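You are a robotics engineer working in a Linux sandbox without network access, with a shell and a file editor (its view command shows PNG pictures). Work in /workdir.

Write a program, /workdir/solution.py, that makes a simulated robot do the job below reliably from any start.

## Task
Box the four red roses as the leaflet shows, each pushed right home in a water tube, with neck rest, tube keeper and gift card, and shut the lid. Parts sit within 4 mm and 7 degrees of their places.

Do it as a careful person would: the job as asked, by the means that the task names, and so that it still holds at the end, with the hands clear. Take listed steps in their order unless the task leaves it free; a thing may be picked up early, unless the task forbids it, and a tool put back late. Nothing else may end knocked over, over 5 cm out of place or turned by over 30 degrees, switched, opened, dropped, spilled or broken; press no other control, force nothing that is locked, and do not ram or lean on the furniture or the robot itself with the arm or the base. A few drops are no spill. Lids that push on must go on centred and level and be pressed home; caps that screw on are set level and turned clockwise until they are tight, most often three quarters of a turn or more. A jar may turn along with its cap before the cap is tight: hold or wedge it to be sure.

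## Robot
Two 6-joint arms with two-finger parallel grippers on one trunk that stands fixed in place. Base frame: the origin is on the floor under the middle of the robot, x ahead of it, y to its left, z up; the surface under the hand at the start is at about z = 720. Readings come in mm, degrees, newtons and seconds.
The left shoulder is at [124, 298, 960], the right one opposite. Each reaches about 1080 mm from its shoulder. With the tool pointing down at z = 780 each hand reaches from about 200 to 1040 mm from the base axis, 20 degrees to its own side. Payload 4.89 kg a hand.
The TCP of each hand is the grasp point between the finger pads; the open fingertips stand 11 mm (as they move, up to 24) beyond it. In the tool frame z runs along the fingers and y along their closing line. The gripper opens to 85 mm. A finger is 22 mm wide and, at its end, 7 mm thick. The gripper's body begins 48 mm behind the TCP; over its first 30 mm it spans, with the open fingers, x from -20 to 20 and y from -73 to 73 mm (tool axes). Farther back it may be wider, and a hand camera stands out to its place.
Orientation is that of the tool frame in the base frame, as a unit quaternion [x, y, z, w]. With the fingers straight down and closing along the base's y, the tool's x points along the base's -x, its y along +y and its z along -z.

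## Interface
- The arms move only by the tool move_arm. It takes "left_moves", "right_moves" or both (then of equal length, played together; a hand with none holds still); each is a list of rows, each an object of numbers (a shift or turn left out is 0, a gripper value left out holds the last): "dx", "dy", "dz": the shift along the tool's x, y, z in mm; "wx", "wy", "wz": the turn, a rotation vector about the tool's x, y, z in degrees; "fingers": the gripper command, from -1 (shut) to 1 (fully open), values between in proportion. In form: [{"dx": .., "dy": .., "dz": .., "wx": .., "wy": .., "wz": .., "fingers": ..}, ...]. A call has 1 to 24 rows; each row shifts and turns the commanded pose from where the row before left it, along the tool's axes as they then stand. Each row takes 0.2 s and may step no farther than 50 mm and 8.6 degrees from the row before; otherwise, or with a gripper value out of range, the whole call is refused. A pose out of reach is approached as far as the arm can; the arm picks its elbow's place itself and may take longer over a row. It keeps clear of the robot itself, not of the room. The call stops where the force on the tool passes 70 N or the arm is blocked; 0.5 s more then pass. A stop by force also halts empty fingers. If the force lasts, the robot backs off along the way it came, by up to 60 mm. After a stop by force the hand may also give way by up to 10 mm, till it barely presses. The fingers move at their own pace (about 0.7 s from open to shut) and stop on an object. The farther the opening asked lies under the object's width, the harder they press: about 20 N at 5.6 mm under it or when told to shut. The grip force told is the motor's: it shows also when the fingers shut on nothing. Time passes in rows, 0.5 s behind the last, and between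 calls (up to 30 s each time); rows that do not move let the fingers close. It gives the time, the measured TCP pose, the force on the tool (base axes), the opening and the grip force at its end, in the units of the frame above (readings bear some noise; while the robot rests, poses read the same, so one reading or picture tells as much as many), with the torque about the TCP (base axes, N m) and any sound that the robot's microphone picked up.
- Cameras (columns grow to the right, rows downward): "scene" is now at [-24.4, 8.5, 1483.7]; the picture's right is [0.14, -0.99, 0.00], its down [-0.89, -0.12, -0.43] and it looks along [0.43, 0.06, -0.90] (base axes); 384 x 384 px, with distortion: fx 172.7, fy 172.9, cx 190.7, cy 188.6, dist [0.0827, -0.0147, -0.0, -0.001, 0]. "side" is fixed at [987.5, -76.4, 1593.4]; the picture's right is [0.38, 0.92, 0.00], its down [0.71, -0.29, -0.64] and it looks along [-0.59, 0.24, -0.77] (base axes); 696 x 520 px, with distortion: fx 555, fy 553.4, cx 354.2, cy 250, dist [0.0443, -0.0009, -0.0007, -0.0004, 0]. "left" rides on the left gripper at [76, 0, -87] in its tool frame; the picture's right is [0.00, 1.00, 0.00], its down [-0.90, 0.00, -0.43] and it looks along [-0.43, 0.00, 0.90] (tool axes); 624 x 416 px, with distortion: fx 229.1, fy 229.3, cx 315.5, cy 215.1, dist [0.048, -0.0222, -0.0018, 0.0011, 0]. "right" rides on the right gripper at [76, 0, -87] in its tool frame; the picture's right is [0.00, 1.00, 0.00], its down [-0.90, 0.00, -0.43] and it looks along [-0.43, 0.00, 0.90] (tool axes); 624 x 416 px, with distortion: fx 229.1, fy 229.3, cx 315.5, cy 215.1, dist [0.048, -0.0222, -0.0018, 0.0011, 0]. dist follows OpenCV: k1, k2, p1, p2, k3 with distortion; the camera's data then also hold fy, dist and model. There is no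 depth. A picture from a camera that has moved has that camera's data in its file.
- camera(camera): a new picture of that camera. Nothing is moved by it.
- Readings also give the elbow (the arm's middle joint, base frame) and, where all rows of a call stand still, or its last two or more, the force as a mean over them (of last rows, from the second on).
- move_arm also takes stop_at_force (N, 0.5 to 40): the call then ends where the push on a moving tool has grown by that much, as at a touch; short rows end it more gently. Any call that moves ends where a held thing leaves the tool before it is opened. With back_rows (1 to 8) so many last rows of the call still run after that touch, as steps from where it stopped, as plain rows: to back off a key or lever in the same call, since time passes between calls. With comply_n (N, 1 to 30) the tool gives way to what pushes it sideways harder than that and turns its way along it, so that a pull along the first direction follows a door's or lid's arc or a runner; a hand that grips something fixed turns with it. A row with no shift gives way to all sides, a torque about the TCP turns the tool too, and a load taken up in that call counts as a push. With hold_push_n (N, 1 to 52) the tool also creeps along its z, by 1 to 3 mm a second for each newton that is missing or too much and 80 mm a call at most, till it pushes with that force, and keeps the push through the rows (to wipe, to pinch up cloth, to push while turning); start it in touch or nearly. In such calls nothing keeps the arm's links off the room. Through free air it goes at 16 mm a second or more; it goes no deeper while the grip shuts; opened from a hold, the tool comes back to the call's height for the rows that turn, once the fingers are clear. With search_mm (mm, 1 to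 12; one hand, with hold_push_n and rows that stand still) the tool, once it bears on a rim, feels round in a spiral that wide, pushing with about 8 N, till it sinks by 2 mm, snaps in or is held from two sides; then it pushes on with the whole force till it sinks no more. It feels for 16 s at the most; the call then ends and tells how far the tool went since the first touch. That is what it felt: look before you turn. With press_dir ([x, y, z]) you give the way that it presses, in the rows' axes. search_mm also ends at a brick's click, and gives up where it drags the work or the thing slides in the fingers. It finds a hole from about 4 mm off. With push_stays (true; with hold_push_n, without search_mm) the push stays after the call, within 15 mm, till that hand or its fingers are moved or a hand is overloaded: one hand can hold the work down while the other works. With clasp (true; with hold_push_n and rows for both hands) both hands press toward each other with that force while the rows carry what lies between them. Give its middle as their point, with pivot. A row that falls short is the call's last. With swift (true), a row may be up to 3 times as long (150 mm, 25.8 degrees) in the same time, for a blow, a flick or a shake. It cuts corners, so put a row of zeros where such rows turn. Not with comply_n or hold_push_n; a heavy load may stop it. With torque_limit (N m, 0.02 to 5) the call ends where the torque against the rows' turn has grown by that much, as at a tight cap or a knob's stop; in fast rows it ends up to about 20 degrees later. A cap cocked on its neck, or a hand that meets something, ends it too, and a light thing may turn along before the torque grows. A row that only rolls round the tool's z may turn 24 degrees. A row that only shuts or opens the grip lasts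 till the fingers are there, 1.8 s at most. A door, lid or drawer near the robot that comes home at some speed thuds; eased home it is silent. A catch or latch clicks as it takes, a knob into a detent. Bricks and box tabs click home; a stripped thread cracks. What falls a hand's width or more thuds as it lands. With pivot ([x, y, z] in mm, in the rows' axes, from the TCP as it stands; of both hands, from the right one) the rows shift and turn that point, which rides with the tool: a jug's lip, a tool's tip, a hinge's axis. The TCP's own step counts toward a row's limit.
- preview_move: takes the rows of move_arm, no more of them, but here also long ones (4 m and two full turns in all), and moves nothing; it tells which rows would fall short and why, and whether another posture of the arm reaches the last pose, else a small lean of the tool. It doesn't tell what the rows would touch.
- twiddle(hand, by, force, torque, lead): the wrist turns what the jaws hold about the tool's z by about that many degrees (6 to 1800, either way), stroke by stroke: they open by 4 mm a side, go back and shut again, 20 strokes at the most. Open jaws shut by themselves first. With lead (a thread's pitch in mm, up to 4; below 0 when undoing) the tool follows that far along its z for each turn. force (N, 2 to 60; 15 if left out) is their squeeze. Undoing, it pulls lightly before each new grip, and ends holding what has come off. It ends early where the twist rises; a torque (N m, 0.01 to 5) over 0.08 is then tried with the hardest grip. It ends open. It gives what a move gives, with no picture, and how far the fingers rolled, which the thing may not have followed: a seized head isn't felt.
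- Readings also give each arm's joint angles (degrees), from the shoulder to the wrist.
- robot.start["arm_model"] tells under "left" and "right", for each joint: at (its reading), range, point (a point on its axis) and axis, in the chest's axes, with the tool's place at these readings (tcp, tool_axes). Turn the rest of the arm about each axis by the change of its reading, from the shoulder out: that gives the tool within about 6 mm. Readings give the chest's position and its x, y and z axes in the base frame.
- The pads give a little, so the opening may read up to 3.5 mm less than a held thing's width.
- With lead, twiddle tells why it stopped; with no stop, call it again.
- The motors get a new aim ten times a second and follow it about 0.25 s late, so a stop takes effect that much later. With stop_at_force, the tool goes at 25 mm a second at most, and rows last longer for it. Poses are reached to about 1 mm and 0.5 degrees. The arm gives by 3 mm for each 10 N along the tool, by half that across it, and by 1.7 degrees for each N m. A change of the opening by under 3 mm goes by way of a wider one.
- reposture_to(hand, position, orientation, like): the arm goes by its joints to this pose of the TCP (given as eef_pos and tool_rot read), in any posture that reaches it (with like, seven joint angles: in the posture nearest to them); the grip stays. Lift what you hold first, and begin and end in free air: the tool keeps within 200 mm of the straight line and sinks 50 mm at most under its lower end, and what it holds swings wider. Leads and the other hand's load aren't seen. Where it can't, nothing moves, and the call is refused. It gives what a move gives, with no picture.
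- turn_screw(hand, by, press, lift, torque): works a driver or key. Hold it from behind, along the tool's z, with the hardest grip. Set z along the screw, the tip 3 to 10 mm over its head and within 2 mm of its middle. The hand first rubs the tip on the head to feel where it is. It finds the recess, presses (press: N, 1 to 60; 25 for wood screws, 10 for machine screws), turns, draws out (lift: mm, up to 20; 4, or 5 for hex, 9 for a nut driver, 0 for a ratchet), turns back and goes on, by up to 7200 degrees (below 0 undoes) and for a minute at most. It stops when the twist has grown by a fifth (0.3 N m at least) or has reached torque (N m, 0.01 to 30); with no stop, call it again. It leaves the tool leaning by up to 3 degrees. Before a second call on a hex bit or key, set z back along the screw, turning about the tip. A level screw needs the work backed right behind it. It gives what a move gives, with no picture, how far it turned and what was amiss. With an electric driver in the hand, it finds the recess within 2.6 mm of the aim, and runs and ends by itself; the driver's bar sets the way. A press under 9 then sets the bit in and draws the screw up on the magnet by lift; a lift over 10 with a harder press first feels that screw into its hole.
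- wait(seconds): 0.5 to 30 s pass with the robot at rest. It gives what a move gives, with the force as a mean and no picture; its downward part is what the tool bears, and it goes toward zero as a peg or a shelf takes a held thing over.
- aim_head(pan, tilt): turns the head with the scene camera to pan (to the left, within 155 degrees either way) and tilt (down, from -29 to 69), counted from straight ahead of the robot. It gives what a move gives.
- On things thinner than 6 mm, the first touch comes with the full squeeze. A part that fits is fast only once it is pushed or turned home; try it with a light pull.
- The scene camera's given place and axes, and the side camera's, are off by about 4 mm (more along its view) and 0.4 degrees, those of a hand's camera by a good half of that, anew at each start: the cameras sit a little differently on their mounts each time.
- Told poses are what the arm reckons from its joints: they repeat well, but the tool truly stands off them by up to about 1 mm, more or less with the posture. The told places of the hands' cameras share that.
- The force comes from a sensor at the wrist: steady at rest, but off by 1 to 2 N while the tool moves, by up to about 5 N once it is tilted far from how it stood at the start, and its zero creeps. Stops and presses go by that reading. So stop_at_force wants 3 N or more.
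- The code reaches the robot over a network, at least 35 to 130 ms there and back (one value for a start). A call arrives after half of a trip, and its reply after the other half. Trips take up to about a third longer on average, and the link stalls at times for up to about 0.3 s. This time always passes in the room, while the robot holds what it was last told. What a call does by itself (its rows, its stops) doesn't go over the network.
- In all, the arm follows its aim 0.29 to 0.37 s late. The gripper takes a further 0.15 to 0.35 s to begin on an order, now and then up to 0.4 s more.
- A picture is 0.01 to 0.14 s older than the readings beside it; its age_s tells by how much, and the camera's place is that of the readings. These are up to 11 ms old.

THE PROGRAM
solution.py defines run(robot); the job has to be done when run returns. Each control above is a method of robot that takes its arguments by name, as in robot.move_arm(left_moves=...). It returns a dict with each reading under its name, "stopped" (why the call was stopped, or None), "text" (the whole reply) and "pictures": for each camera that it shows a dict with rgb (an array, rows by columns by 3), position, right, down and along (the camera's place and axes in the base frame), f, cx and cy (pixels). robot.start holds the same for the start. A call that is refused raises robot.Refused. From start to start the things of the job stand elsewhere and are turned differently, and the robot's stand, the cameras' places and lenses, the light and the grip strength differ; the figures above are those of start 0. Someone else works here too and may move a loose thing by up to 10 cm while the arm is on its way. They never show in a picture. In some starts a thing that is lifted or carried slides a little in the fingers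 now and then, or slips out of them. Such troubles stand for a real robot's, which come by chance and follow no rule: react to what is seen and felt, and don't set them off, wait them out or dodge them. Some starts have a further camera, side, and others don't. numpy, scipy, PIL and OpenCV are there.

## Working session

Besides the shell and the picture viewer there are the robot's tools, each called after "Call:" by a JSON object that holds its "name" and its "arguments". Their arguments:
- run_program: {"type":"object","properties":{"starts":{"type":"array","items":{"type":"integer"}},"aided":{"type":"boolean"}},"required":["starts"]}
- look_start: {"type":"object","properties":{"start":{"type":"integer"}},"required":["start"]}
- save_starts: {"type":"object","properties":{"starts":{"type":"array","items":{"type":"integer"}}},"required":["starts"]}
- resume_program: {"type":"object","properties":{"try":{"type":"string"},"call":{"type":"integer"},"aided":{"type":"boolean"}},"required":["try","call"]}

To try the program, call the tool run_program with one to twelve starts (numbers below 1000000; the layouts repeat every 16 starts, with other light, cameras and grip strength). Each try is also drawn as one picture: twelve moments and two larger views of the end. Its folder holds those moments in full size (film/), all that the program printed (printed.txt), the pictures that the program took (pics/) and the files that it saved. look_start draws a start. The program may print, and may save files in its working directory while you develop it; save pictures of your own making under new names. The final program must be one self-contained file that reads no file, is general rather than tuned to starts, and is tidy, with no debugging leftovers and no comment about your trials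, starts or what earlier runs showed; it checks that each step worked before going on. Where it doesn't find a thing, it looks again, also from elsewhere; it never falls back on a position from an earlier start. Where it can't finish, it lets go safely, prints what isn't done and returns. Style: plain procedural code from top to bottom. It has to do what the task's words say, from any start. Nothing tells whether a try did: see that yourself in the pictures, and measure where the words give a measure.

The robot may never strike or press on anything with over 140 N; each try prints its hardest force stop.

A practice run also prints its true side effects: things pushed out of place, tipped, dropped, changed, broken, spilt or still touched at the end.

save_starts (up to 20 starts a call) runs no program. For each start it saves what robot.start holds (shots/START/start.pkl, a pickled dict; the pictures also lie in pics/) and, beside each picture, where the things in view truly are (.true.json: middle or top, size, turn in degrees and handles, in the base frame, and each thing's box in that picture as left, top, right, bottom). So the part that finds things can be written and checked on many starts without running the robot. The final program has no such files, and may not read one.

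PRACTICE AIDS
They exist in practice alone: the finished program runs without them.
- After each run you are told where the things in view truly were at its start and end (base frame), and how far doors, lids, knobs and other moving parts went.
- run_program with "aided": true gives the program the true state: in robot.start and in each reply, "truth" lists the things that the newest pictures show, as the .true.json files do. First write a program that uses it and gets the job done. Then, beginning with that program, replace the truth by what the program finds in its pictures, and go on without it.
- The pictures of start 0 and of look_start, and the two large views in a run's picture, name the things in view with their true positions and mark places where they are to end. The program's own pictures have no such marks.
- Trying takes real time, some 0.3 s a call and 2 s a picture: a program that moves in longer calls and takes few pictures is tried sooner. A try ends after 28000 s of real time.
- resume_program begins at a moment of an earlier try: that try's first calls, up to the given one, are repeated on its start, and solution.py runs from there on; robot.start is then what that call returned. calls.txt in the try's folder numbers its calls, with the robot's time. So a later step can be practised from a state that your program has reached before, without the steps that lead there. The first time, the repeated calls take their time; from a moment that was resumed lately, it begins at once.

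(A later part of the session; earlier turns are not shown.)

```bash
cd /workdir && cat src/f_rose.py
```

```text
# ---------------------------------------------------------------- roses

ROSE_VIEWS = ((290, -90, 420, 17), (290, -170, 420, 10), (130, -90, 420, 20), (400, -60, 420, 15),
              (-100, -100, 420, 15), (250, -260, 420, 5))
STRAY_VIEWS = ((380, -60, 400, 15), (260, -170, 400, 5), (170, 0, 400, 20), (40, -150, 400, 8), (-70, 0, 400, 20),
               (-200, -120, 400, 10))
TUBE_VIEWS = ((-230, -50, 330, 15), (-150, -20, 340, 30), (-230, -160, 360, 15), (-320, -60, 340, 15),
              (-200, 20, 380, 5), (-100, -200, 380, 10))


def find_tube(count):
    """Of the count tubes that are left, the one nearest to the robot, with a view of it."""
    best = ([], None)
    for view in look_around(TUBE_VIEWS):
        best = max(best, (find_tubes(view), view), key=lambda found: len(found[0]))
        if len(best[0]) >= count:
            break
    if not best[0]:
        raise Setback('no water tube is in sight')
    state['tubes'] = max(state['tubes'], best[0], key=len)
    return min(best[0], key=lambda tube: tube[0][0]), best[1]


def find_rose(length, count):
    """Of the count roses that are left, one of this length: one that has fallen, else the farthest from the box."""
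    roses = []
    for view in look_around(ROSE_VIEWS):
        roses = max(roses, find_roses(view), key=lambda found: (any(rose['length'] == length for rose in found), len(found)))
        if len(roses) >= count and any(rose['length'] == length for rose in roses):
            break
    if len(roses) < count and state['again'] < 4:
        raise Setback('a rose is missing')
    before, state['tips'] = state['tips'], [rose['pose'][0] for rose in roses] or state['tips']
    roses = [rose for rose in roses if rose['length'] == length]
    if not roses:
        raise Setback('no such rose is in sight')
    return max(roses, key=lambda rose: (rose['tubed'], all(distance(rose['pose'][0], tip) > 8 for tip in before),
                                        to_local(state['box'], rose['pose'][0])[0]))


def grip_point(pose):
    return to_world(pose, (GRIP_AT, 0, 0))


def way_off_box(pose):
    """How far to its left (below 0: right) a lying rose has to go for the hand to clear the box."""
    asides = np.arange(-62.0, 63)
    points = to_world(upright(pose), [[(GRIP_AT + x, y, 0) for x in (0, 40, 80)] for y in asides])
    blocked = asides[in_box(points).any(-1)]
    nearest = min(blocked, key=abs, default=62)
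    return -np.sign(nearest) * (62 - abs(nearest))


def stem_tool(pose, roll):
    """The tool's pose for taking a lying stem: leaning towards the head, so that the camera sees the cut end."""
    axes = upright(pose)[1] @ rx(roll) @ ry(30) @ DOWN
    return grip_point(pose) - 21 * axes[:, 2], axes


def measure_rose(rose, roll):
    """Looks at a rose from close above and from beside, for its line, its height and its cut end."""
    tool = stem_tool(rose['pose'], roll)
    side = -tool[1][:, 1] * (np.sign(roll) or 1)
    beside = shifted(backed(tool, 100), 60 * side)
    if not reachable(*way_to(beside), backed(tool, 60), tool):
        raise Setback('it is out of reach')
    views = [look_from(beside)]
    move(backed(tool, 60))
    views.append(look())
    rose, _ = fit_rose(views[1:], rose, [4 * rose['tubed'], 5, 0, 0, 0, 3], (8, 5, 3))
    rose, agreement = fit_rose(views, rose, [4 * rose['tubed'], 5, 8, 0, 3, 3], (10, 6, 4, 2.5))
    flat = lying_rose(rose['pose'][0], heading(rose['pose'][1][:, 0]), rose['length'])
    rose['flat'] = not rose['tubed'] and grip_point(rose['pose'])[2] < grip_point(flat)[2] + 3
    if rose['flat']:
        rose, _ = fit_rose(views[1:], {**rose, 'pose': flat}, [0, 2, 0, 0, 0, 1], (3, 2))
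    end = 0 if rose['tubed'] else lying_cut_end(views[1], rose['pose'])
    if agreement < 0.5 or abs(end) > 25:
        raise Setback('it has moved')
    return {**rose, 'pose': shifted(rose['pose'], end * rose['pose'][1][:, 0])}


def take_rose(rose):
    """Grips a rose between its cut end and its leaves; one that lies against the box is first drawn aside."""
    set_gap(16)
    for last in (False, False, True):
        aside = way_off_box(rose['pose'])
        roll = 0.0 if abs(aside) < 8 else -0.9 * (aside - 5 * np.sign(aside))
        rose = measure_rose(rose, roll)
        tool = stem_tool(rose['pose'], roll)
        move(shifted(tool, -40 * tool[1][:, 2]))
        move(shifted(tool, -8 * tool[1][:, 2]), step=15, touch=6)
        settle(shifted(tool, -8 * tool[1][:, 2]))
        move(shifted(tool, 4 * tool[1][:, 2] * rose['flat']), step=2, touch=3.5)
        if to_local(tool, hand_pose()[0])[2] < -5:
            raise Setback('the fingers met something')
        settle((hand_pose()[0] + 0.5 * UP, tool[1]))
        grip(2 * STEM_RADIUS, rose['pose'])
        if roll == 0 or last:
            break
        start, shift = hand_pose(), aside * upright(rose['pose'])[1][:, 1]
        move(shifted(start, 2 * UP), shifted(start, shift + 2 * UP), shifted(start, shift), step=8)
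        set_gap(16)
        back_away(60)
        rose['pose'] = shifted(rose['pose'], shift)
    # The pads bring the stem into their middle.
    tip, axes = state['held']['right']['grasp']
    stem = unit(axes[:, 0] * (1, 0, 1))
    state['held']['right']['grasp'] = tip * (1, 0, 1), np.c_[stem, (0, 1, 0), np.cross(stem, (0, 1, 0))]
    carry(shifted(hand_pose(), 30 * UP), step=10)
    # The rose is kept clear of the stand and the leaflet, and brought in from the table's edge before it is raised.
    u, v, _ = to_local(state['box'], grip_point(rose['pose']))
    ahead = min(20, -85 - v)
    carry(shifted(hand_pose(), 35 * UP + ahead * state['box'][1][:, 1]))
    if not rose['tubed']:
        end = held_cut_end(look(), held_pose())
        if abs(end) > 6:
            raise Setback('it has slid in the fingers')
        state['held']['right']['grasp'] = compose(state['held']['right']['grasp'], (np.array([end, 0, 0]), np.eye(3)))
    x, y, z = to_world(state['box'], (min(u, 245), v + ahead, 125))
    carry(rose_at((x, y, z), heading(held_pose()[1][:, 0]), 4), rose_at((max(x, 330), y, TABLE + 200), 0, 40),
          rose_at(waypoint(), 0, 50))


def rose_at(point, yaw, rise, roll=0.0):
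    """The tool's pose that has the held rose's grip point there, its head towards yaw and raised by rise."""
    axes = rz(yaw) @ ry(-rise) @ rx(roll)
    return holding_at((point - GRIP_AT * axes[:, 0], axes))


def waypoint():
    """A point before the open lid, where a held rose has room to swing."""
    return np.array([max(state['box'][0][0] - 40, 390), state['box'][0][1] - 20, TABLE + 230])


def push_into_tube(tube, tube_view):
    """Stands the held rose over a tube, pushes it in until it snaps home, and lifts both out."""
    def above(mouth, height, aside=(0, 0)):
        return rose_at(mouth + rz(yaw) @ (*aside, GRIP_AT + height), yaw, 90)

    def check_grip(view):
        if abs(held_cut_end(view, held_pose())) > 1.6:
            raise Setback('it has slid in the fingers')

    mouth = np.r_[tube[0][:2], RACKED_MOUTH]
    for yaw in (30, 45, 60, 75, 90):
        way = [rose_at(waypoint() + (0, 60, 0), yaw, 80), above(mouth, 44)]
        if reachable(*way, above(mouth, -80)):
            break
    else:
        raise Setback('the tube is out of reach')
    carry(*way)
    move(above(mouth, 14))
    view = look()
    check_grip(view)
    tube, _ = fit_shape([view, tube_view], TUBE, tube, [5, 5, 8, 0, 0, 0], (12, 8, 5, 3), keep=tube_top)
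    mouth = to_world(tube, (TUBE_MOUTH, 0, 0))
    mouth[2] = min(RACKED_MOUTH, LOOSE_MOUTH, key=lambda z: abs(z - mouth[2]))
    tube, agreement = fit_shape([view], TUBE, standing_tube(mouth), [5, 5, 0, 0, 0, 0], keep=tube_top)
    if agreement < 0.3:
        raise Setback('the tube has moved')
    mouth = to_world(tube, (TUBE_MOUTH, 0, 0))
    state['snapped'] = False
    for aside in ((0, 0), (2.5, 0), (-2.5, 0), (0, 2.5), (0, -2.5)):
        move(above(mouth, 10, aside))
        settle(above(mouth, 10, aside))
        if move(above(mouth, -12, aside), step=4, touch=4):
            break
        move(above(mouth, 14, aside), step=10)
        check_grip(look())
    else:
        raise Setback('the stem does not go into the tube')
    for _ in range(2):
        if move(above(mouth, -56), step=5, touch=4):
            break
    for force in (10, 14):
        if not state['snapped']:
            move(above(mouth, -72), step=2, touch=force)
    move(above(mouth, -20), step=10)
    move(above(mouth, 44), step=20)
    if not state['snapped']:
        raise Setback('the stem did not snap home')
    move(way[0], rose_at(waypoint(), 0, 50))
    del state['held']['right']['trail'][-len(way):]


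def lane_pose(lane):
    return compose(state['box'], (np.array([-164.5, LANES[lane], 30.5]), np.eye(3)))


def tube_offset(lane, view):
    """How far (u, v) the tube in a lane lies off its place; infinite where there is none."""
    place = lane_pose(lane)
    pose, agreement = fit_shape([view], TUBE, place, [5, 3, 0, 0, 0, 2], axes=place[1])
    return to_local(place, to_world(pose, (26, 0, 0)))[:2] - (26, 0) if agreement > 0.4 else np.full(2, np.inf)


def lay_rose(lane):
    """Lays the held rose in its lane, going by how its tube now sits in the hand."""
    def above(height):
        return rose_at(grip_point(lane_pose(lane)) + height * UP, yaw, 0, (20, 0, 0, -12)[lane])

    yaw = heading(state['box'][1][:, 0])
    carry(rose_at((state['box'][0][0] - 10, grip_point(lane_pose(lane))[1], TABLE + 200), yaw, 35), above(100))
    for _ in range(4):
        view = hover_over_box(lambda: above(50))
        pose = held_pose()
        seen, agreement = fit_edges(lambda trial: [outline_edges(view, TUBE, trial, None)],
                                    lambda change: moved_at_grip(pose, change), [5, 1, 2, 0, 6, 1], (12, 8, 5, 3))
        if agreement < 0.45:
            raise Setback('its tube is not on it')
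        along = to_local(pose, grip_point(seen))[0] - GRIP_AT
        droop = np.degrees(np.arcsin(-(seen[1][:, 0] @ pose[1][:, 2])))
        held = state['held']['right']
        held['grasp'] = moved_at_grip(held['grasp'], np.array([along, 0, 0, 0, droop * (abs(droop) > 2.5), 0]))
        move(above(35), step=10)
        settle(above(35))
        move(above(-4), step=4, touch=3.5)
        if hand_pose()[0][2] > above(7)[0][2]:
            continue
        laid = hand_pose()
        set_gap(13)
        back_away(30)
        move(shifted(hand_pose(), (-10, 0, 70)), step=15)
        if (np.abs(tube_offset(lane, look())) < (4.5, 6)).all():
            return
        move(shifted(laid, -30 * laid[1][:, 2]), step=15)
        move(laid, step=5, touch=4)
        grip(2 * STEM_RADIUS, hand_pose())
        state['held']['right'] = held
    raise Setback('it does not settle in its lane')


def rose_blocks(roses):
    return [(compose(rose['pose'], (np.array([x, 0, 0]), np.eye(3))), half) for rose in roses for x, half in (
        (rose['length'] / 2, (rose['length'] / 2, 4, 5)), (rose['length'] - HEAD_INSET, (HEAD_INSET, 20, 20)),
        (26, np.array([38, 10, 10]) * rose['tubed']))]


def lies_badly(rose, others):
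    """Whether a rose is propped up, turned aside, over the box, or too close to others for the usual grip."""
    pose = rose['pose']
    return (pose[0][2] > TABLE + 18 or head_of(rose)[2] > TABLE + 38 or abs(heading(pose[1][:, 0])) > 40
            or in_box(np.linspace(pose[0], head_of(rose))).any()
            or clearance(stem_tool(pose, 0), hand_points(16), rose_blocks(others) + obstacles()[1:2]) < 0)


def stray_grips(rose, blocks):
    """Yields poses of the tool, in a rose's frame, that have its stem between the fingers and touch nothing else."""
    for roll, at, lean, yaw in product((0, 15, -15, 30, -30, 42, -42), (180, GRIP_AT, 165, 195, 55), (0, 30, -30), (0, 180)):
        hold = backed((np.array([at, 0.0, 0]), rx(roll) @ ry(lean) @ rz(yaw) @ DOWN), 19)
        tool = compose(rose['pose'], hold)
        if tool[1][0, 0] < 0.5 and all(clearance(backed(tool, by), hand_points(gap), blocks) > 0.5
                                       for by, gap in ((50, 17), (25, 17), (3, 17), (3, 11), (3, 5))):
            yield hold


def bring_back(rose, others, views):
    """Takes a rose wherever there is room on its stem, and lays it flat on a free place among the others."""
    places = [lying_rose(state['homes']['roses'] + (15, aside, 0), 0, rose['length']) for aside in (65, 43, 86, 22, 0, 108)]
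    line = np.linspace((0, 0, 0), (rose['length'], 0, 0))
    home = max(places, key=lambda place: min(clearance(place, line, rose_blocks(others)), 20))
    for hold in stray_grips(rose, obstacles() + rose_blocks(others)):
        tool, down = compose(rose['pose'], hold), compose(home, hold)
        way = [raised(tool, TABLE + 290), raised(down, TABLE + 290), shifted(down, 50 * UP)]
        if reachable(*way_to(backed(tool, 70)), tool, *way, down):
            break
    else:
        raise Setback('there is no room to get at it')
    set_gap(17)
    rose, _ = fit_rose(views + [look_from(backed(tool, 70))] * 3, rose, [1, 4, 3, 0, 2, 2], (10, 6, 3))
    tool = compose(rose['pose'], hold)
    move(backed(tool, 35))
    settle(backed(tool, 35))
    move(tool, step=4, touch=3.5)
    if to_local(tool, hand_pose()[0])[2] < -5:
        back_away(40)
        raise Setback('the fingers met something')
    grip(2 * STEM_RADIUS, rose['pose'])
    state['held']['right']['trail'] = [down, way[-1], way[1]]
    move(shifted(hand_pose(), 40 * UP), step=8)
    move(*way, step=30)
    move(shifted(down, -3 * UP), step=4, touch=3.5)
    set_gap(17)
    back_away(60)


def gather_rose(lane):
    """Looks all round for a rose that has fallen badly, and brings it back."""
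    views = list(look_around(STRAY_VIEWS))
    for view in views:
        note_homes(view)
    laid = [{'pose': lane_pose(k), 'length': ROSE_LENGTHS[k], 'tubed': True} for k in range(lane)]
    roses = [rose for rose in locate_roses(views) if not any(along_one_line(rose, other) for other in laid)]
    for rose in sorted(roses, key=lambda rose: -distance(rose['pose'][0], state['tips']).min()):
        others = [other for other in roses if other is not rose] + laid
        if lies_badly(rose, others):
            bring_back(rose, others, views)
            return


def box_rose(lane):
    if state['again'] and 'roses' in state['homes']:
        if (np.abs(tube_offset(lane, inspect(KEEPER['place'][0][0]))) < 4.5).all():
            return
        if state['again'] % 3:
            gather_rose(lane)
    left = len(LANES) - lane
    rose = find_rose(ROSE_LENGTHS[lane], left)
    tube = None if rose['tubed'] else find_tube(left)
    state['homes'].setdefault('roses', np.r_[np.median(state['tips'], 0)[0], np.min(state['tips'], 0)[1:]])
    take_rose(rose)
    if tube:
        push_into_tube(*tube)
    lay_rose(lane)
```

```bash
cd /workdir && cat src/a_base.py src/b_box.py src/d_arm.py
```

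```text
"""Boxes four red roses: card, neck rest, roses in water tubes, tube keeper, lid.

Lengths are in mm and angles in degrees. A pose is a pair (position, rotation matrix).
The box's frame has its origin on the table under its middle; u runs towards the
roses' heads, v towards the hinge, z up. The right hand does the work and sees
with its own camera.
"""
from functools import partial
from itertools import islice, product

import cv2
import numpy as np
from scipy.ndimage import map_coordinates
from scipy.optimize import least_squares
from scipy.spatial import ConvexHull, KDTree
from scipy.spatial.transform import Rotation

TABLE = 720.0
UP = np.array([0.0, 0.0, 1.0])
DOWN = np.diag([-1.0, 1.0, -1.0])
CAMERA = np.array([76.0, 0.0, -87.0])
FINGERTIP = 24.0
LEFT_ASIDE = ((np.array([500.0, 330, 1350]), DOWN), (np.array([350.0, 245, 1440]), DOWN))
RIGHT_ASIDE = (np.array([430.0, -400, 1120]), DOWN)

BOX_OUTER = (183.0, 84.0)
BOX_INNER = (180.0, 80.9)
BOX_FLOOR, BOX_RIM = 4.2, 64.0
LANES = (51.0, 17.0, -17.0, -51.0)
LONG, SHORT = 334.0, 264.0
ROSE_LENGTHS = (SHORT, LONG, SHORT, LONG)
HEAD_INSET, HEAD_RADIUS, STEM_RADIUS = 26.0, 23.0, 2.95
TUBE_MOUTH, TUBE_END = 64.5, -12.5
RACKED_MOUTH, LOOSE_MOUTH = TABLE + 85, TABLE + 77
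GRIP_AT = 88.0
GOES = 12

state = {}


# ---------------------------------------------------------------- geometry

def turn(vector):
    return Rotation.from_rotvec(vector, degrees=True).as_matrix()


def rx(angle):
    return turn([angle, 0, 0])


def ry(angle):
    return turn([0, angle, 0])


def rz(angle):
    return turn([0, 0, angle])


def unit(vector):
    return vector / np.linalg.norm(vector, axis=-1, keepdims=True)


def distance(first, second):
    return np.linalg.norm(np.subtract(first, second), axis=-1)


def heading(vector):
    return np.degrees(np.arctan2(vector[1], vector[0]))


def angle_between(first, second):
    return np.degrees(Rotation.from_matrix(first.T @ second).magnitude())


def on_table(x, y, yaw):
    return np.array([x, y, TABLE]), rz(yaw)


def to_world(pose, points):
    return np.asarray(points, float) @ pose[1].T + pose[0]


def to_local(pose, points):
    return (np.asarray(points, float) - pose[0]) @ pose[1]


def compose(frame, pose):
    return to_world(frame, pose[0]), frame[1] @ pose[1]


def shifted(pose, shift):
    return pose[0] + shift, pose[1]


def upright(pose):
    return pose[0], rz(heading(pose[1][:, 0]))


def inverse(pose):
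    return -pose[0] @ pose[1], pose[1].T


def moved(pose, change, axes=np.eye(3)):
    """The pose shifted, and turned about its origin, by a six-vector along the given axes."""
    return pose[0] + axes @ change[:3], turn(axes @ change[3:]) @ pose[1]


# ---------------------------------------------------------------- pictures

def tool_pose(reply, hand):
    return (np.array(reply[hand + '_eef_pos'], float),
            Rotation.from_quat(reply[hand + '_tool_rot']).as_matrix())


def make_view(picture, reply, hand):
    """A hand camera's picture in linear light, with the hand's pose and opening."""
    tool = tool_pose(reply, hand)
    if hand not in state['mount']:
        axes = Rotation.from_matrix(np.c_[picture['right'], picture['down'], picture['along']]).as_matrix()
        state['mount'][hand] = compose(inverse(tool), (picture['position'], axes))
    light = cv2.GaussianBlur((picture['rgb'].astype(np.float32) / 255) ** 2.2, (0, 0), 0.6)
    state['white'].setdefault(hand, np.full(3, np.percentile(light, 98)))
    return {'hand': hand, 'tool': tool, 'gap': reply[hand + '_finger_gap'], 'light': light,
            'focal': np.array([picture['f'], picture.get('fy', picture['f'])]),
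            'centre': np.array([picture['cx'], picture['cy']]),
            'dist': np.array(picture.get('dist', np.zeros(5)), float)}


def camera_of(view):
    return compose(view['tool'], state['mount'][view['hand']])


def project(view, points):
    """Pixels of points; those behind the camera or far aside land outside the picture."""
    q = to_local(camera_of(view), points)
    depth = np.maximum(q[..., 2], np.hypot(q[..., 0], q[..., 1]) / 1.85 + 1e-6)
    x, y = q[..., 0] / depth, q[..., 1] / depth
    k1, k2, p1, p2, k3 = view['dist']
    r = x * x + y * y
    scale = np.where(depth > q[..., 2], 9, 1 + r * (k1 + r * (k2 + r * k3)))
    return np.stack([x * scale + 2 * p1 * x * y + p2 * (r + 2 * x * x),
                     y * scale + 2 * p2 * x * y + p1 * (r + 2 * y * y)], -1) * view['focal'] + view['centre']


def at_height(view, pixels, z):
    """Where the rays through pixels come down to the height z."""
    (fx, fy), (cx, cy) = view['focal'], view['centre']
    flat = cv2.undistortPoints(np.asarray(pixels, float).reshape(-1, 1, 2),
                               np.array([[fx, 0, cx], [0, fy, cy], [0, 0, 1]]), view['dist'])[:, 0]
    eye, axes = camera_of(view)
    way = np.c_[flat, np.ones(len(flat))] @ axes.T
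    return eye + way * ((z - eye[2]) / np.minimum(way[:, 2], -1e-3))[:, None]


def sample(image, pixels, order=1):
    return map_coordinates(image, [pixels[..., 1], pixels[..., 0]], order=order, mode='nearest')


def fingertip(gap):
    """How far the fingertips stand beyond the TCP at an opening."""
    return FINGERTIP - 12.5 * (gap / 85) ** 2


def in_sight(view, points):
    """Whether points lie in the picture and not behind the hand's own fingers."""
    pixels = project(view, points)
    seen = ((pixels > 4) & (pixels < np.subtract(view['light'].shape[1::-1], 5))).all(-1)
    eye = state['mount'][view['hand']][0]
    way = to_local(view['tool'], points) - eye
    half = view['gap'] / 2
    tip = fingertip(view['gap']) + 1
    for x in (11, 0, -11):
        share = (x - eye[0]) / np.minimum(way[..., 0], -1e-3)
        y, z = np.abs(eye[1] + share * way[..., 1]), eye[2] + share * way[..., 2]
        finger = (z < tip) & (y > half - 2) & (y < half + 17 + 1.6 * np.maximum(0, tip - 24 - z))
        seen &= ~((share < 1) & (finger | (z < -48)))
    return seen


def cue(view, name):
    """A picture that is high where the named colour or quality shows."""
    light = view['light'] / state['white'][view['hand']]
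    if name == 'bright':
        return light.mean(2)
    if name == 'warm':
        return 4 * (light[..., 0] - light[..., 2])
    if name not in view:
        red, green, blue = np.log(light + 0.006).transpose(2, 0, 1)
        rg, gb = red - green, green - blue
        view[name] = np.clip({
            'red': lambda: (rg - 0.5) / 1.2,
            'yellow': lambda: np.minimum((gb - rg) / 0.75, (rg + 0.1) / 0.25),
            'stem': lambda: np.minimum((gb - 0.26) / 0.7, (0.25 - rg) / 0.5),
            'tube': lambda: (0.05 - rg - 0.4 * gb) / 0.5,
            'white': lambda: np.minimum(1.15 - (np.abs(rg) + np.abs(gb)) / 0.4, (np.exp(green) - 0.08) / 0.25),
            'ink': lambda: cv2.dilate(np.minimum((rg - gb - 0.05) / 0.2, cv2.morphologyEx(
                cue(view, 'white'), cv2.MORPH_CLOSE, np.ones((9, 9)))), np.ones((3, 5))),
        }[name](), 0, 1)
    return view[name]


def steepest(profiles, steps):
    """Where each profile rises most over 2 px, by how much, and whether that is short of its ends."""
    rise = profiles[:, 8:] - profiles[:, :-8]
    best = np.clip(rise.argmax(1), 1, rise.shape[1] - 2)
    before, peak, after = (rise[np.arange(len(rise)), best + k] for k in (-1, 0, 1))
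    between = np.clip(0.125 * (before - after) / np.minimum(before - 2 * peak + after, -1e-9), -0.25, 0.25)
    return steps[best + 4] + between, peak, best == rise.argmax(1)


def find_edges(view, name, points, along, outward, reach):
    """Looks across model edges for the named cue's edge: a rise of light, or the end of a colour.

    Returns which points found one, the pixels found and the edges' normals in the picture."""
    pixels = project(view, points)
    normal = unit((project(view, points + along) - pixels)[:, ::-1] * [-1, 1] + 1e-9)
    normal *= np.sign(((project(view, points + outward) - pixels) * normal).sum(1))[:, None]
    steps = np.arange(-reach - 1, reach + 1.01, 0.25)
    profiles = sample(cue(view, name), pixels[:, None] + normal[:, None] * steps[:, None], order=3)
    if name in ('bright', 'warm'):
        offset, rise, inner = steepest(profiles, steps)
        return inner & (rise > 0.04), pixels + normal * offset[:, None], normal
    offset, rise, inner = steepest(-profiles, steps)
    pixels = pixels + normal * offset[:, None]
    # A colour spreads towards the darker side, so the edge itself is then taken from the light.
    steps = np.arange(-3.25, 3.26, 0.25)
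    across = pixels[:, None] + normal[:, None] * steps[:, None]
    light = np.stack([sample(view['light'][..., k], across, order=3) for k in range(3)], -1)
    offset, _, sharp = steepest((light * (light[:, -3:-2] - light[:, 2:3])).sum(-1), steps)
    return inner & (rise > 0.2), pixels + normal * (offset * sharp)[:, None], normal


def fit_edges(edges_of, pose_of, slack, reaches):
    """Finds the change, within about its slack, that lays model edges on those in the pictures.

    edges_of(pose) lists (view, cue name, held, points, along, outward): edges in the frame of
    the pose or, if held, of the tool. Returns the pose and the share of the edges in sight that agree."""
    slack = np.array(slack, float)
    free = slack > 0
    change = np.zeros(len(slack))
    for reach in reaches:
        pose, matches, expected = pose_of(change), [], 0
        for view, name, held, points, along, outward in edges_of(pose):
            frame = view['tool'] if held else pose
            world = to_world(frame, points)
            seen = np.full(len(points), True) if held else in_sight(view, world)
            found, pixels, normal = find_edges(view, name, world, along @ frame[1].T, outward @ frame[1].T, reach)
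            found &= seen
            expected += seen.sum()
            matches.append((view, held, points[found], pixels[found], normal[found]))

        def misses(values):
            change[free] = values
            trial = pose_of(change)
            across = [((project(view, to_world(view['tool'] if held else trial, points)) - pixels) * normal).sum(1)
                      for view, held, points, pixels, normal in matches]
            return np.concatenate(across)

        def costs(values):
            miss, scale = misses(values), reach / 5
            return np.r_[np.sign(miss) * scale * np.sqrt(np.log1p((miss / scale) ** 2)), values / slack[free]]

        rest = misses(least_squares(costs, change[free], x_scale=slack[free], xtol=1e-3, ftol=1e-4).x)
    return pose_of(change), (np.abs(rest) < 2).sum() / max(expected, 20)


# ---------------------------------------------------------------- seeing the box

def in_box(points):
    return (np.abs(to_local(state['box'], points)[..., :2]) < BOX_OUTER).all(-1)


def through_opening(eye, points):
    """Whether points inside the box are in sight over its rim (all in the box's frame)."""
    share = (BOX_RIM - points[..., 2]) / (eye[..., 2] - points[..., 2])
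    crossing = points + (eye - points) * share[..., None]
    return (np.abs(crossing[..., :2]) < np.subtract(BOX_INNER, 1)).all(-1)


def joined(edges):
    return [np.concatenate([np.broadcast_to(edge[k], np.shape(edge[0])) for edge in edges]) for k in range(3)]


def box_edges(view, box):
    """The dark walls' edges against the light floor, and the rim's against the warm table."""
    eye = to_local(box, camera_of(view)[0])
    floors, rims = [], []
    for axis, side in ((0, 1), (0, -1), (1, 1), (1, -1)):
        out, along = side * np.eye(3)[axis], np.eye(3)[1 - axis]
        run = np.arange(-BOX_INNER[1 - axis] + 4, BOX_INNER[1 - axis] - 3, 4.0)[:, None] * along
        floor = run + out * BOX_INNER[axis] + UP * BOX_FLOOR
        bare = (floor[:, 0] > 24) | ((np.abs(floor[:, 0] + 42) < 44) & (floor[:, 1] > 0))
        floors.append((floor[bare & through_opening(eye, floor)], along, -out))
        rim = run + out * BOX_OUTER[axis] + UP * BOX_RIM
        rims.append((rim[np.full(len(rim), eye @ out < BOX_OUTER[axis] - 1 and out[1] < 1)], along, out))
    return [(view, 'bright', False, *joined(floors)), (view, 'warm', False, *joined(rims))]


def pad_edges(view):
    """The outline of the finger pads, at an opening of about 20 mm."""
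    edges = []
    for side in (1, -1):
        corner = np.array([-9.8, side * (view['gap'] / 2 - 0.1), 21.9])
        edges += [(corner + np.linspace((2, 0, 0), (18, 0, 0), 7), (1, 0, 0), (0, -side, 1)),
                  (corner + np.linspace((0, 0, -3), (0, 0, -18), 7), (0, 0, 1), (-1, -side, 0)),
                  (corner + np.linspace((19.6, side * 1.5, 0), (19.6, side * 5, 0), 12), (0, 1, 0), (0, 0, 1))]
    return [(view, 'bright', True, *joined(edges))]


def fit_box(views, box, slack=10.0, reaches=(7, 4, 2.5)):
    return fit_edges(lambda pose: [edges for view in views for edges in box_edges(view, pose)],
                     lambda change: moved(box, change), [slack, slack, 0, 0, 0, slack / 2], reaches)


def fit_mount(views, box):
    """Finds how the camera sits on its hand, along with the box, from views with the hand turned apart."""
    hand = views[0]['hand']
    mount = state['mount'][hand]

    def pose_of(change):
        state['mount'][hand] = moved(mount, change[6:])
        return moved(box, change[:6])

    return fit_edges(lambda pose: [edges for view in views for edges in box_edges(view, pose) + pad_edges(view)],
                     pose_of, [20, 20, 0, 0, 0, 10, 8, 8, 8, 1, 1, 1], (14, 9, 5, 3, 2))


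def search_box(view, xs, ys, yaws):
    """The pose among those given where a light floor within dark walls best explains the picture."""
    level = np.log(np.clip(cv2.GaussianBlur(cue(view, 'bright'), (0, 0), 1.5), 0.03, 0.5))
    us, vs = np.arange(-160, 170, 25.0), np.arange(-60, 61, 30.0)
    walls = [(u, side * BOX_INNER[1], z) for u in us for side in (1, -1) for z in (15, 55)]
    walls += [(side * BOX_INNER[0], v, z) for v in vs for side in (1, -1) for z in (15, 35, 55)]
    floor = [(u, v, BOX_FLOOR) for u in np.r_[us, 170] for v in (-72, -34, 0, 34, 72)]
    points = np.array(walls + floor)
    dark = np.arange(len(points)) < len(walls)
    shifts = np.array([(x, y, 0) for x in xs for y in ys], float)
    best = (-np.inf, None)
    for yaw in yaws:
        box = on_table(0, 0, yaw)
        world = to_world(box, points) + shifts[:, None]
        eyes = to_local(box, camera_of(view)[0] - shifts)[:, None]
        seen = in_sight(view, world) & (dark | through_opening(eyes, points))
        value = sample(level, project(view, world), order=0)
        light, shade = (((value * kind).sum(1) + 15 * doubt) / (kind.sum(1) + 15)
                        for kind, doubt in ((seen & ~dark, -3.5), (seen & dark, -0.7)))
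        score = light - shade
        if score.max() > best[0]:
            best = (score.max(), on_table(*shifts[score.argmax(), :2], yaw))
    return best[1]


def balance_white(view, box):
    """Takes the box's light floor as white."""
    pixels = project(view, to_world(box, [(u, v, BOX_FLOOR) for u in range(30, 150, 10) for v in range(-40, 50, 10)]))
    state['white'][view['hand']] = np.median([sample(view['light'][..., k], pixels) for k in range(3)], 1)


# ---------------------------------------------------------------- moving

class Setback(Exception):
    """One go at a step has failed; the step may be begun again."""


def call(control, **arguments):
    state['reply'] = getattr(state['robot'], control)(**arguments)
    state['snapped'] |= 'heard: snap' in state['reply']['text']
    return state['reply']


def hand_pose(hand='right'):
    return tool_pose(state['reply'], hand)


def rows_along(poses, hand, step, swing):
    rows, (position, axes) = [], hand_pose(hand)
    for target, facing in poses:
        spin = Rotation.from_matrix(axes.T @ facing).as_rotvec(degrees=True)
        count = int(max(distance(position, target) / step, np.linalg.norm(spin) / swing)) + 1
        for k in range(count):
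            shift = (target - position) @ axes @ turn(spin * k / count)
            rows.append(dict(zip(('dx', 'dy', 'dz', 'wx', 'wy', 'wz'), map(float, np.r_[shift, spin] / count))))
        position, axes = target, facing
    return rows


def play(rows, hand, **limits):
    """Plays rows and returns whether they ran to their end."""
    for first in range(0, len(rows), 24):
        reply = call('move_arm', **{hand + '_moves': rows[first:first + 24]}, **limits)
        if hand in state['held'] and ('left the tool' in (reply['stopped'] or '') or reply[hand + '_finger_gap'] < 0.6):
            set_gap(16, hand)
            raise Setback('it slipped out of the fingers')
        if reply['stopped'] or 'out of reach' in reply['text']:
            return False
    return True


def move(*poses, step=45.0, touch=None, hand='right'):
    """Moves along poses. With touch (N) it may end early at a touch; returns whether it went all the way."""
    limits = {'stop_at_force': touch} if touch else {}
    play(rows_along(poses, hand, step, min(step, 8.0)), hand, **limits)
    if len(poses) == 1 and 'left the tool' in (state['reply']['stopped'] or ''):
        # The fingers are empty and have only come off something that they bore on.
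        play(rows_along(poses, hand, step, min(step, 8.0)), hand, **limits)
    if touch and state['reply']['stopped']:
        return False
    position, axes = hand_pose(hand)
    if distance(position, poses[-1][0]) > 8 or angle_between(axes, poses[-1][1]) > 4:
        raise Setback('the arm could not get there')
    return True


def settle(pose, hand='right'):
    """Trims the hand's pose until it reads as asked."""
    for _ in range(4):
        position, axes = hand_pose(hand)
        if distance(position, pose[0]) < 0.6 and angle_between(axes, pose[1]) < 0.4:
            return
        play(rows_along([pose], hand, 45.0, 8.0) + [{}], hand)


def reachable(*poses, hand='right'):
    return 'every row is in reach' in state['robot'].preview_move(**{hand + '_moves': rows_along(poses, hand, 1e4, 360)})


def raised(pose, z):
    return np.r_[pose[0][:2], max(pose[0][2], z)], pose[1]


def way_to(pose, hand='right'):
    """The way to a pose above all that stands on the table; a wide turn goes through the forward heading."""
    start, end = raised(hand_pose(hand), TABLE + 180), raised(pose, TABLE + 180)
    middle = np.maximum((start[0] + end[0]) / 2, (330, -np.inf, 0)), DOWN
    return [start, middle, end, pose] if angle_between(start[1], end[1]) > 100 else [start, end, pose]


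def travel(pose, hand='right'):
    move(*way_to(pose, hand), hand=hand)


def set_gap(gap, hand='right'):
    state['held'].pop(hand, None)
    if abs(state['reply'][hand + '_finger_gap'] - gap) > 1:
        play([{'fingers': gap / 42.5 - 1}], hand)


def grip(width, pose, hand='right'):
    """Shuts the fingers on the thing at a pose, and notes how it sits in them and where it came from."""
    play([{'fingers': -1.0}], hand)
    if abs(state['reply'][hand + '_finger_gap'] - width) > min(max(1.2, width / 10), 4):
        set_gap(min(width + 12, 85), hand)
        raise Setback('the fingers did not close on it')
    state['held'][hand] = {'grasp': compose(inverse(hand_pose(hand)), pose), 'width': width, 'trail': [hand_pose(hand)]}


def holding_at(pose, hand='right'):
    """The tool's pose that brings the held thing to a pose."""
    return compose(pose, inverse(state['held'][hand]['grasp']))


def held_pose(hand='right'):
    return compose(hand_pose(hand), state['held'][hand]['grasp'])


def carry(*poses, step=45.0, hand='right'):
    """Moves the held thing through free air, noting the way so that it can be brought back."""
    state['held'][hand]['trail'] += poses
    move(*poses, step=step, hand=hand)


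def back_away(by, hand='right'):
    position, axes = hand_pose(hand)
    move((position - by * axes[:, 2], axes), step=15, hand=hand)


def put_back(hand):
    """Takes the held thing back along its way, and lets go of it where it was picked up."""
    held = state['held'][hand]
    source, *trail = held['trail']
    move(raised(hand_pose(hand), (trail or [source])[-1][0][2]), step=10, hand=hand)
    move(*trail[::-1], shifted(source, 15 * UP), hand=hand)
    settle(shifted(source, 15 * UP), hand)
    move(source, step=3, touch=5, hand=hand)
    set_gap(min(held['width'] + 10, 85), hand)
    back_away(40, hand)


# ---------------------------------------------------------------- looking

def look(hand='right'):
    reply = call('wait', seconds=0.5)
    return make_view(state['robot'].camera(camera=hand)['pictures'][hand], reply, hand)


def viewpoint(eye, yaw=0.0, tilt=0.0):
    """The tool's pose that puts its camera at a point of the box's frame."""
    axes = rz(yaw) @ ry(tilt) @ DOWN
    return to_world(state['box'], eye) - axes @ CAMERA, axes


def look_from(pose):
    travel(pose)
    return look()


def look_around(places):
    """Yields views from those of the places (u, v, height, tilt) that the open hand can reach."""
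    move(raised(hand_pose(), TABLE + 180))
    set_gap(85)
    for *eye, tilt in places:
        pose = viewpoint(eye, tilt=tilt)
        if reachable(*way_to(pose)):
            yield look_from(pose)


def find_box():
    """Finds the box from above, then measures it from three sides; the first time, the camera's mount too."""
    move(raised(hand_pose(), TABLE + 180))
    for place in ((450, -60, 1130), (420, 60, 1170), (500, -140, 1170)):
        set_gap(85)
        view = look_from((np.array(place, float), ry(8) @ DOWN))
        guess = search_box(view, np.arange(280, 700, 12), np.arange(-220, 260, 12), np.arange(-120, -59, 7.5))
        state['box'], agreement = fit_box([view], guess)
        if agreement < 0.25:
            continue
        set_gap(20)
        sides = [look_from(viewpoint(eye, yaw))
                 for eye, yaw in (((-40, 0, 215), -90), ((60, -30, 250), 0), ((160, 0, 215), 90))]
        mount = state['mount']['right']
        if state['calibrated']:
            state['box'], agreement = fit_box(sides, state['box'])
        else:
            balance_white(sides[1], state['box'])
            state['box'], agreement = fit_mount(sides, state['box'])
        if agreement > 0.55:
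            state.update(calibrated=True, box_moved=False)
            return
        state['mount']['right'] = mount
    raise Setback('the box is not in sight')


def box_stays(view):
    """Whether the box stands where it was last seen. A small shift is taken over."""
    box, agreement = better(fit_box([view], state['box'], 3, (5, 3, 2)), fit_box([view], state['box'], 10, (10, 6, 3, 2)))
    ends = [(-150, 0, 0), (150, 0, 0)]
    shift = distance(to_world(box, ends), to_world(state['box'], ends)).max()
    if agreement < 0.4 or shift > 8:
        state['box_moved'] = True
        raise Setback('the box has moved')
    if shift > 1.8:
        state['box'] = box
    return shift <= 1.8


def hover_over_box(pose_of):
    """Holds the hand at pose_of(), which depends on the box, and makes sure of the box from there."""
    for _ in range(3):
        move(pose_of())
        settle(pose_of())
        view = look()
        if box_stays(view):
            break
    return view
```

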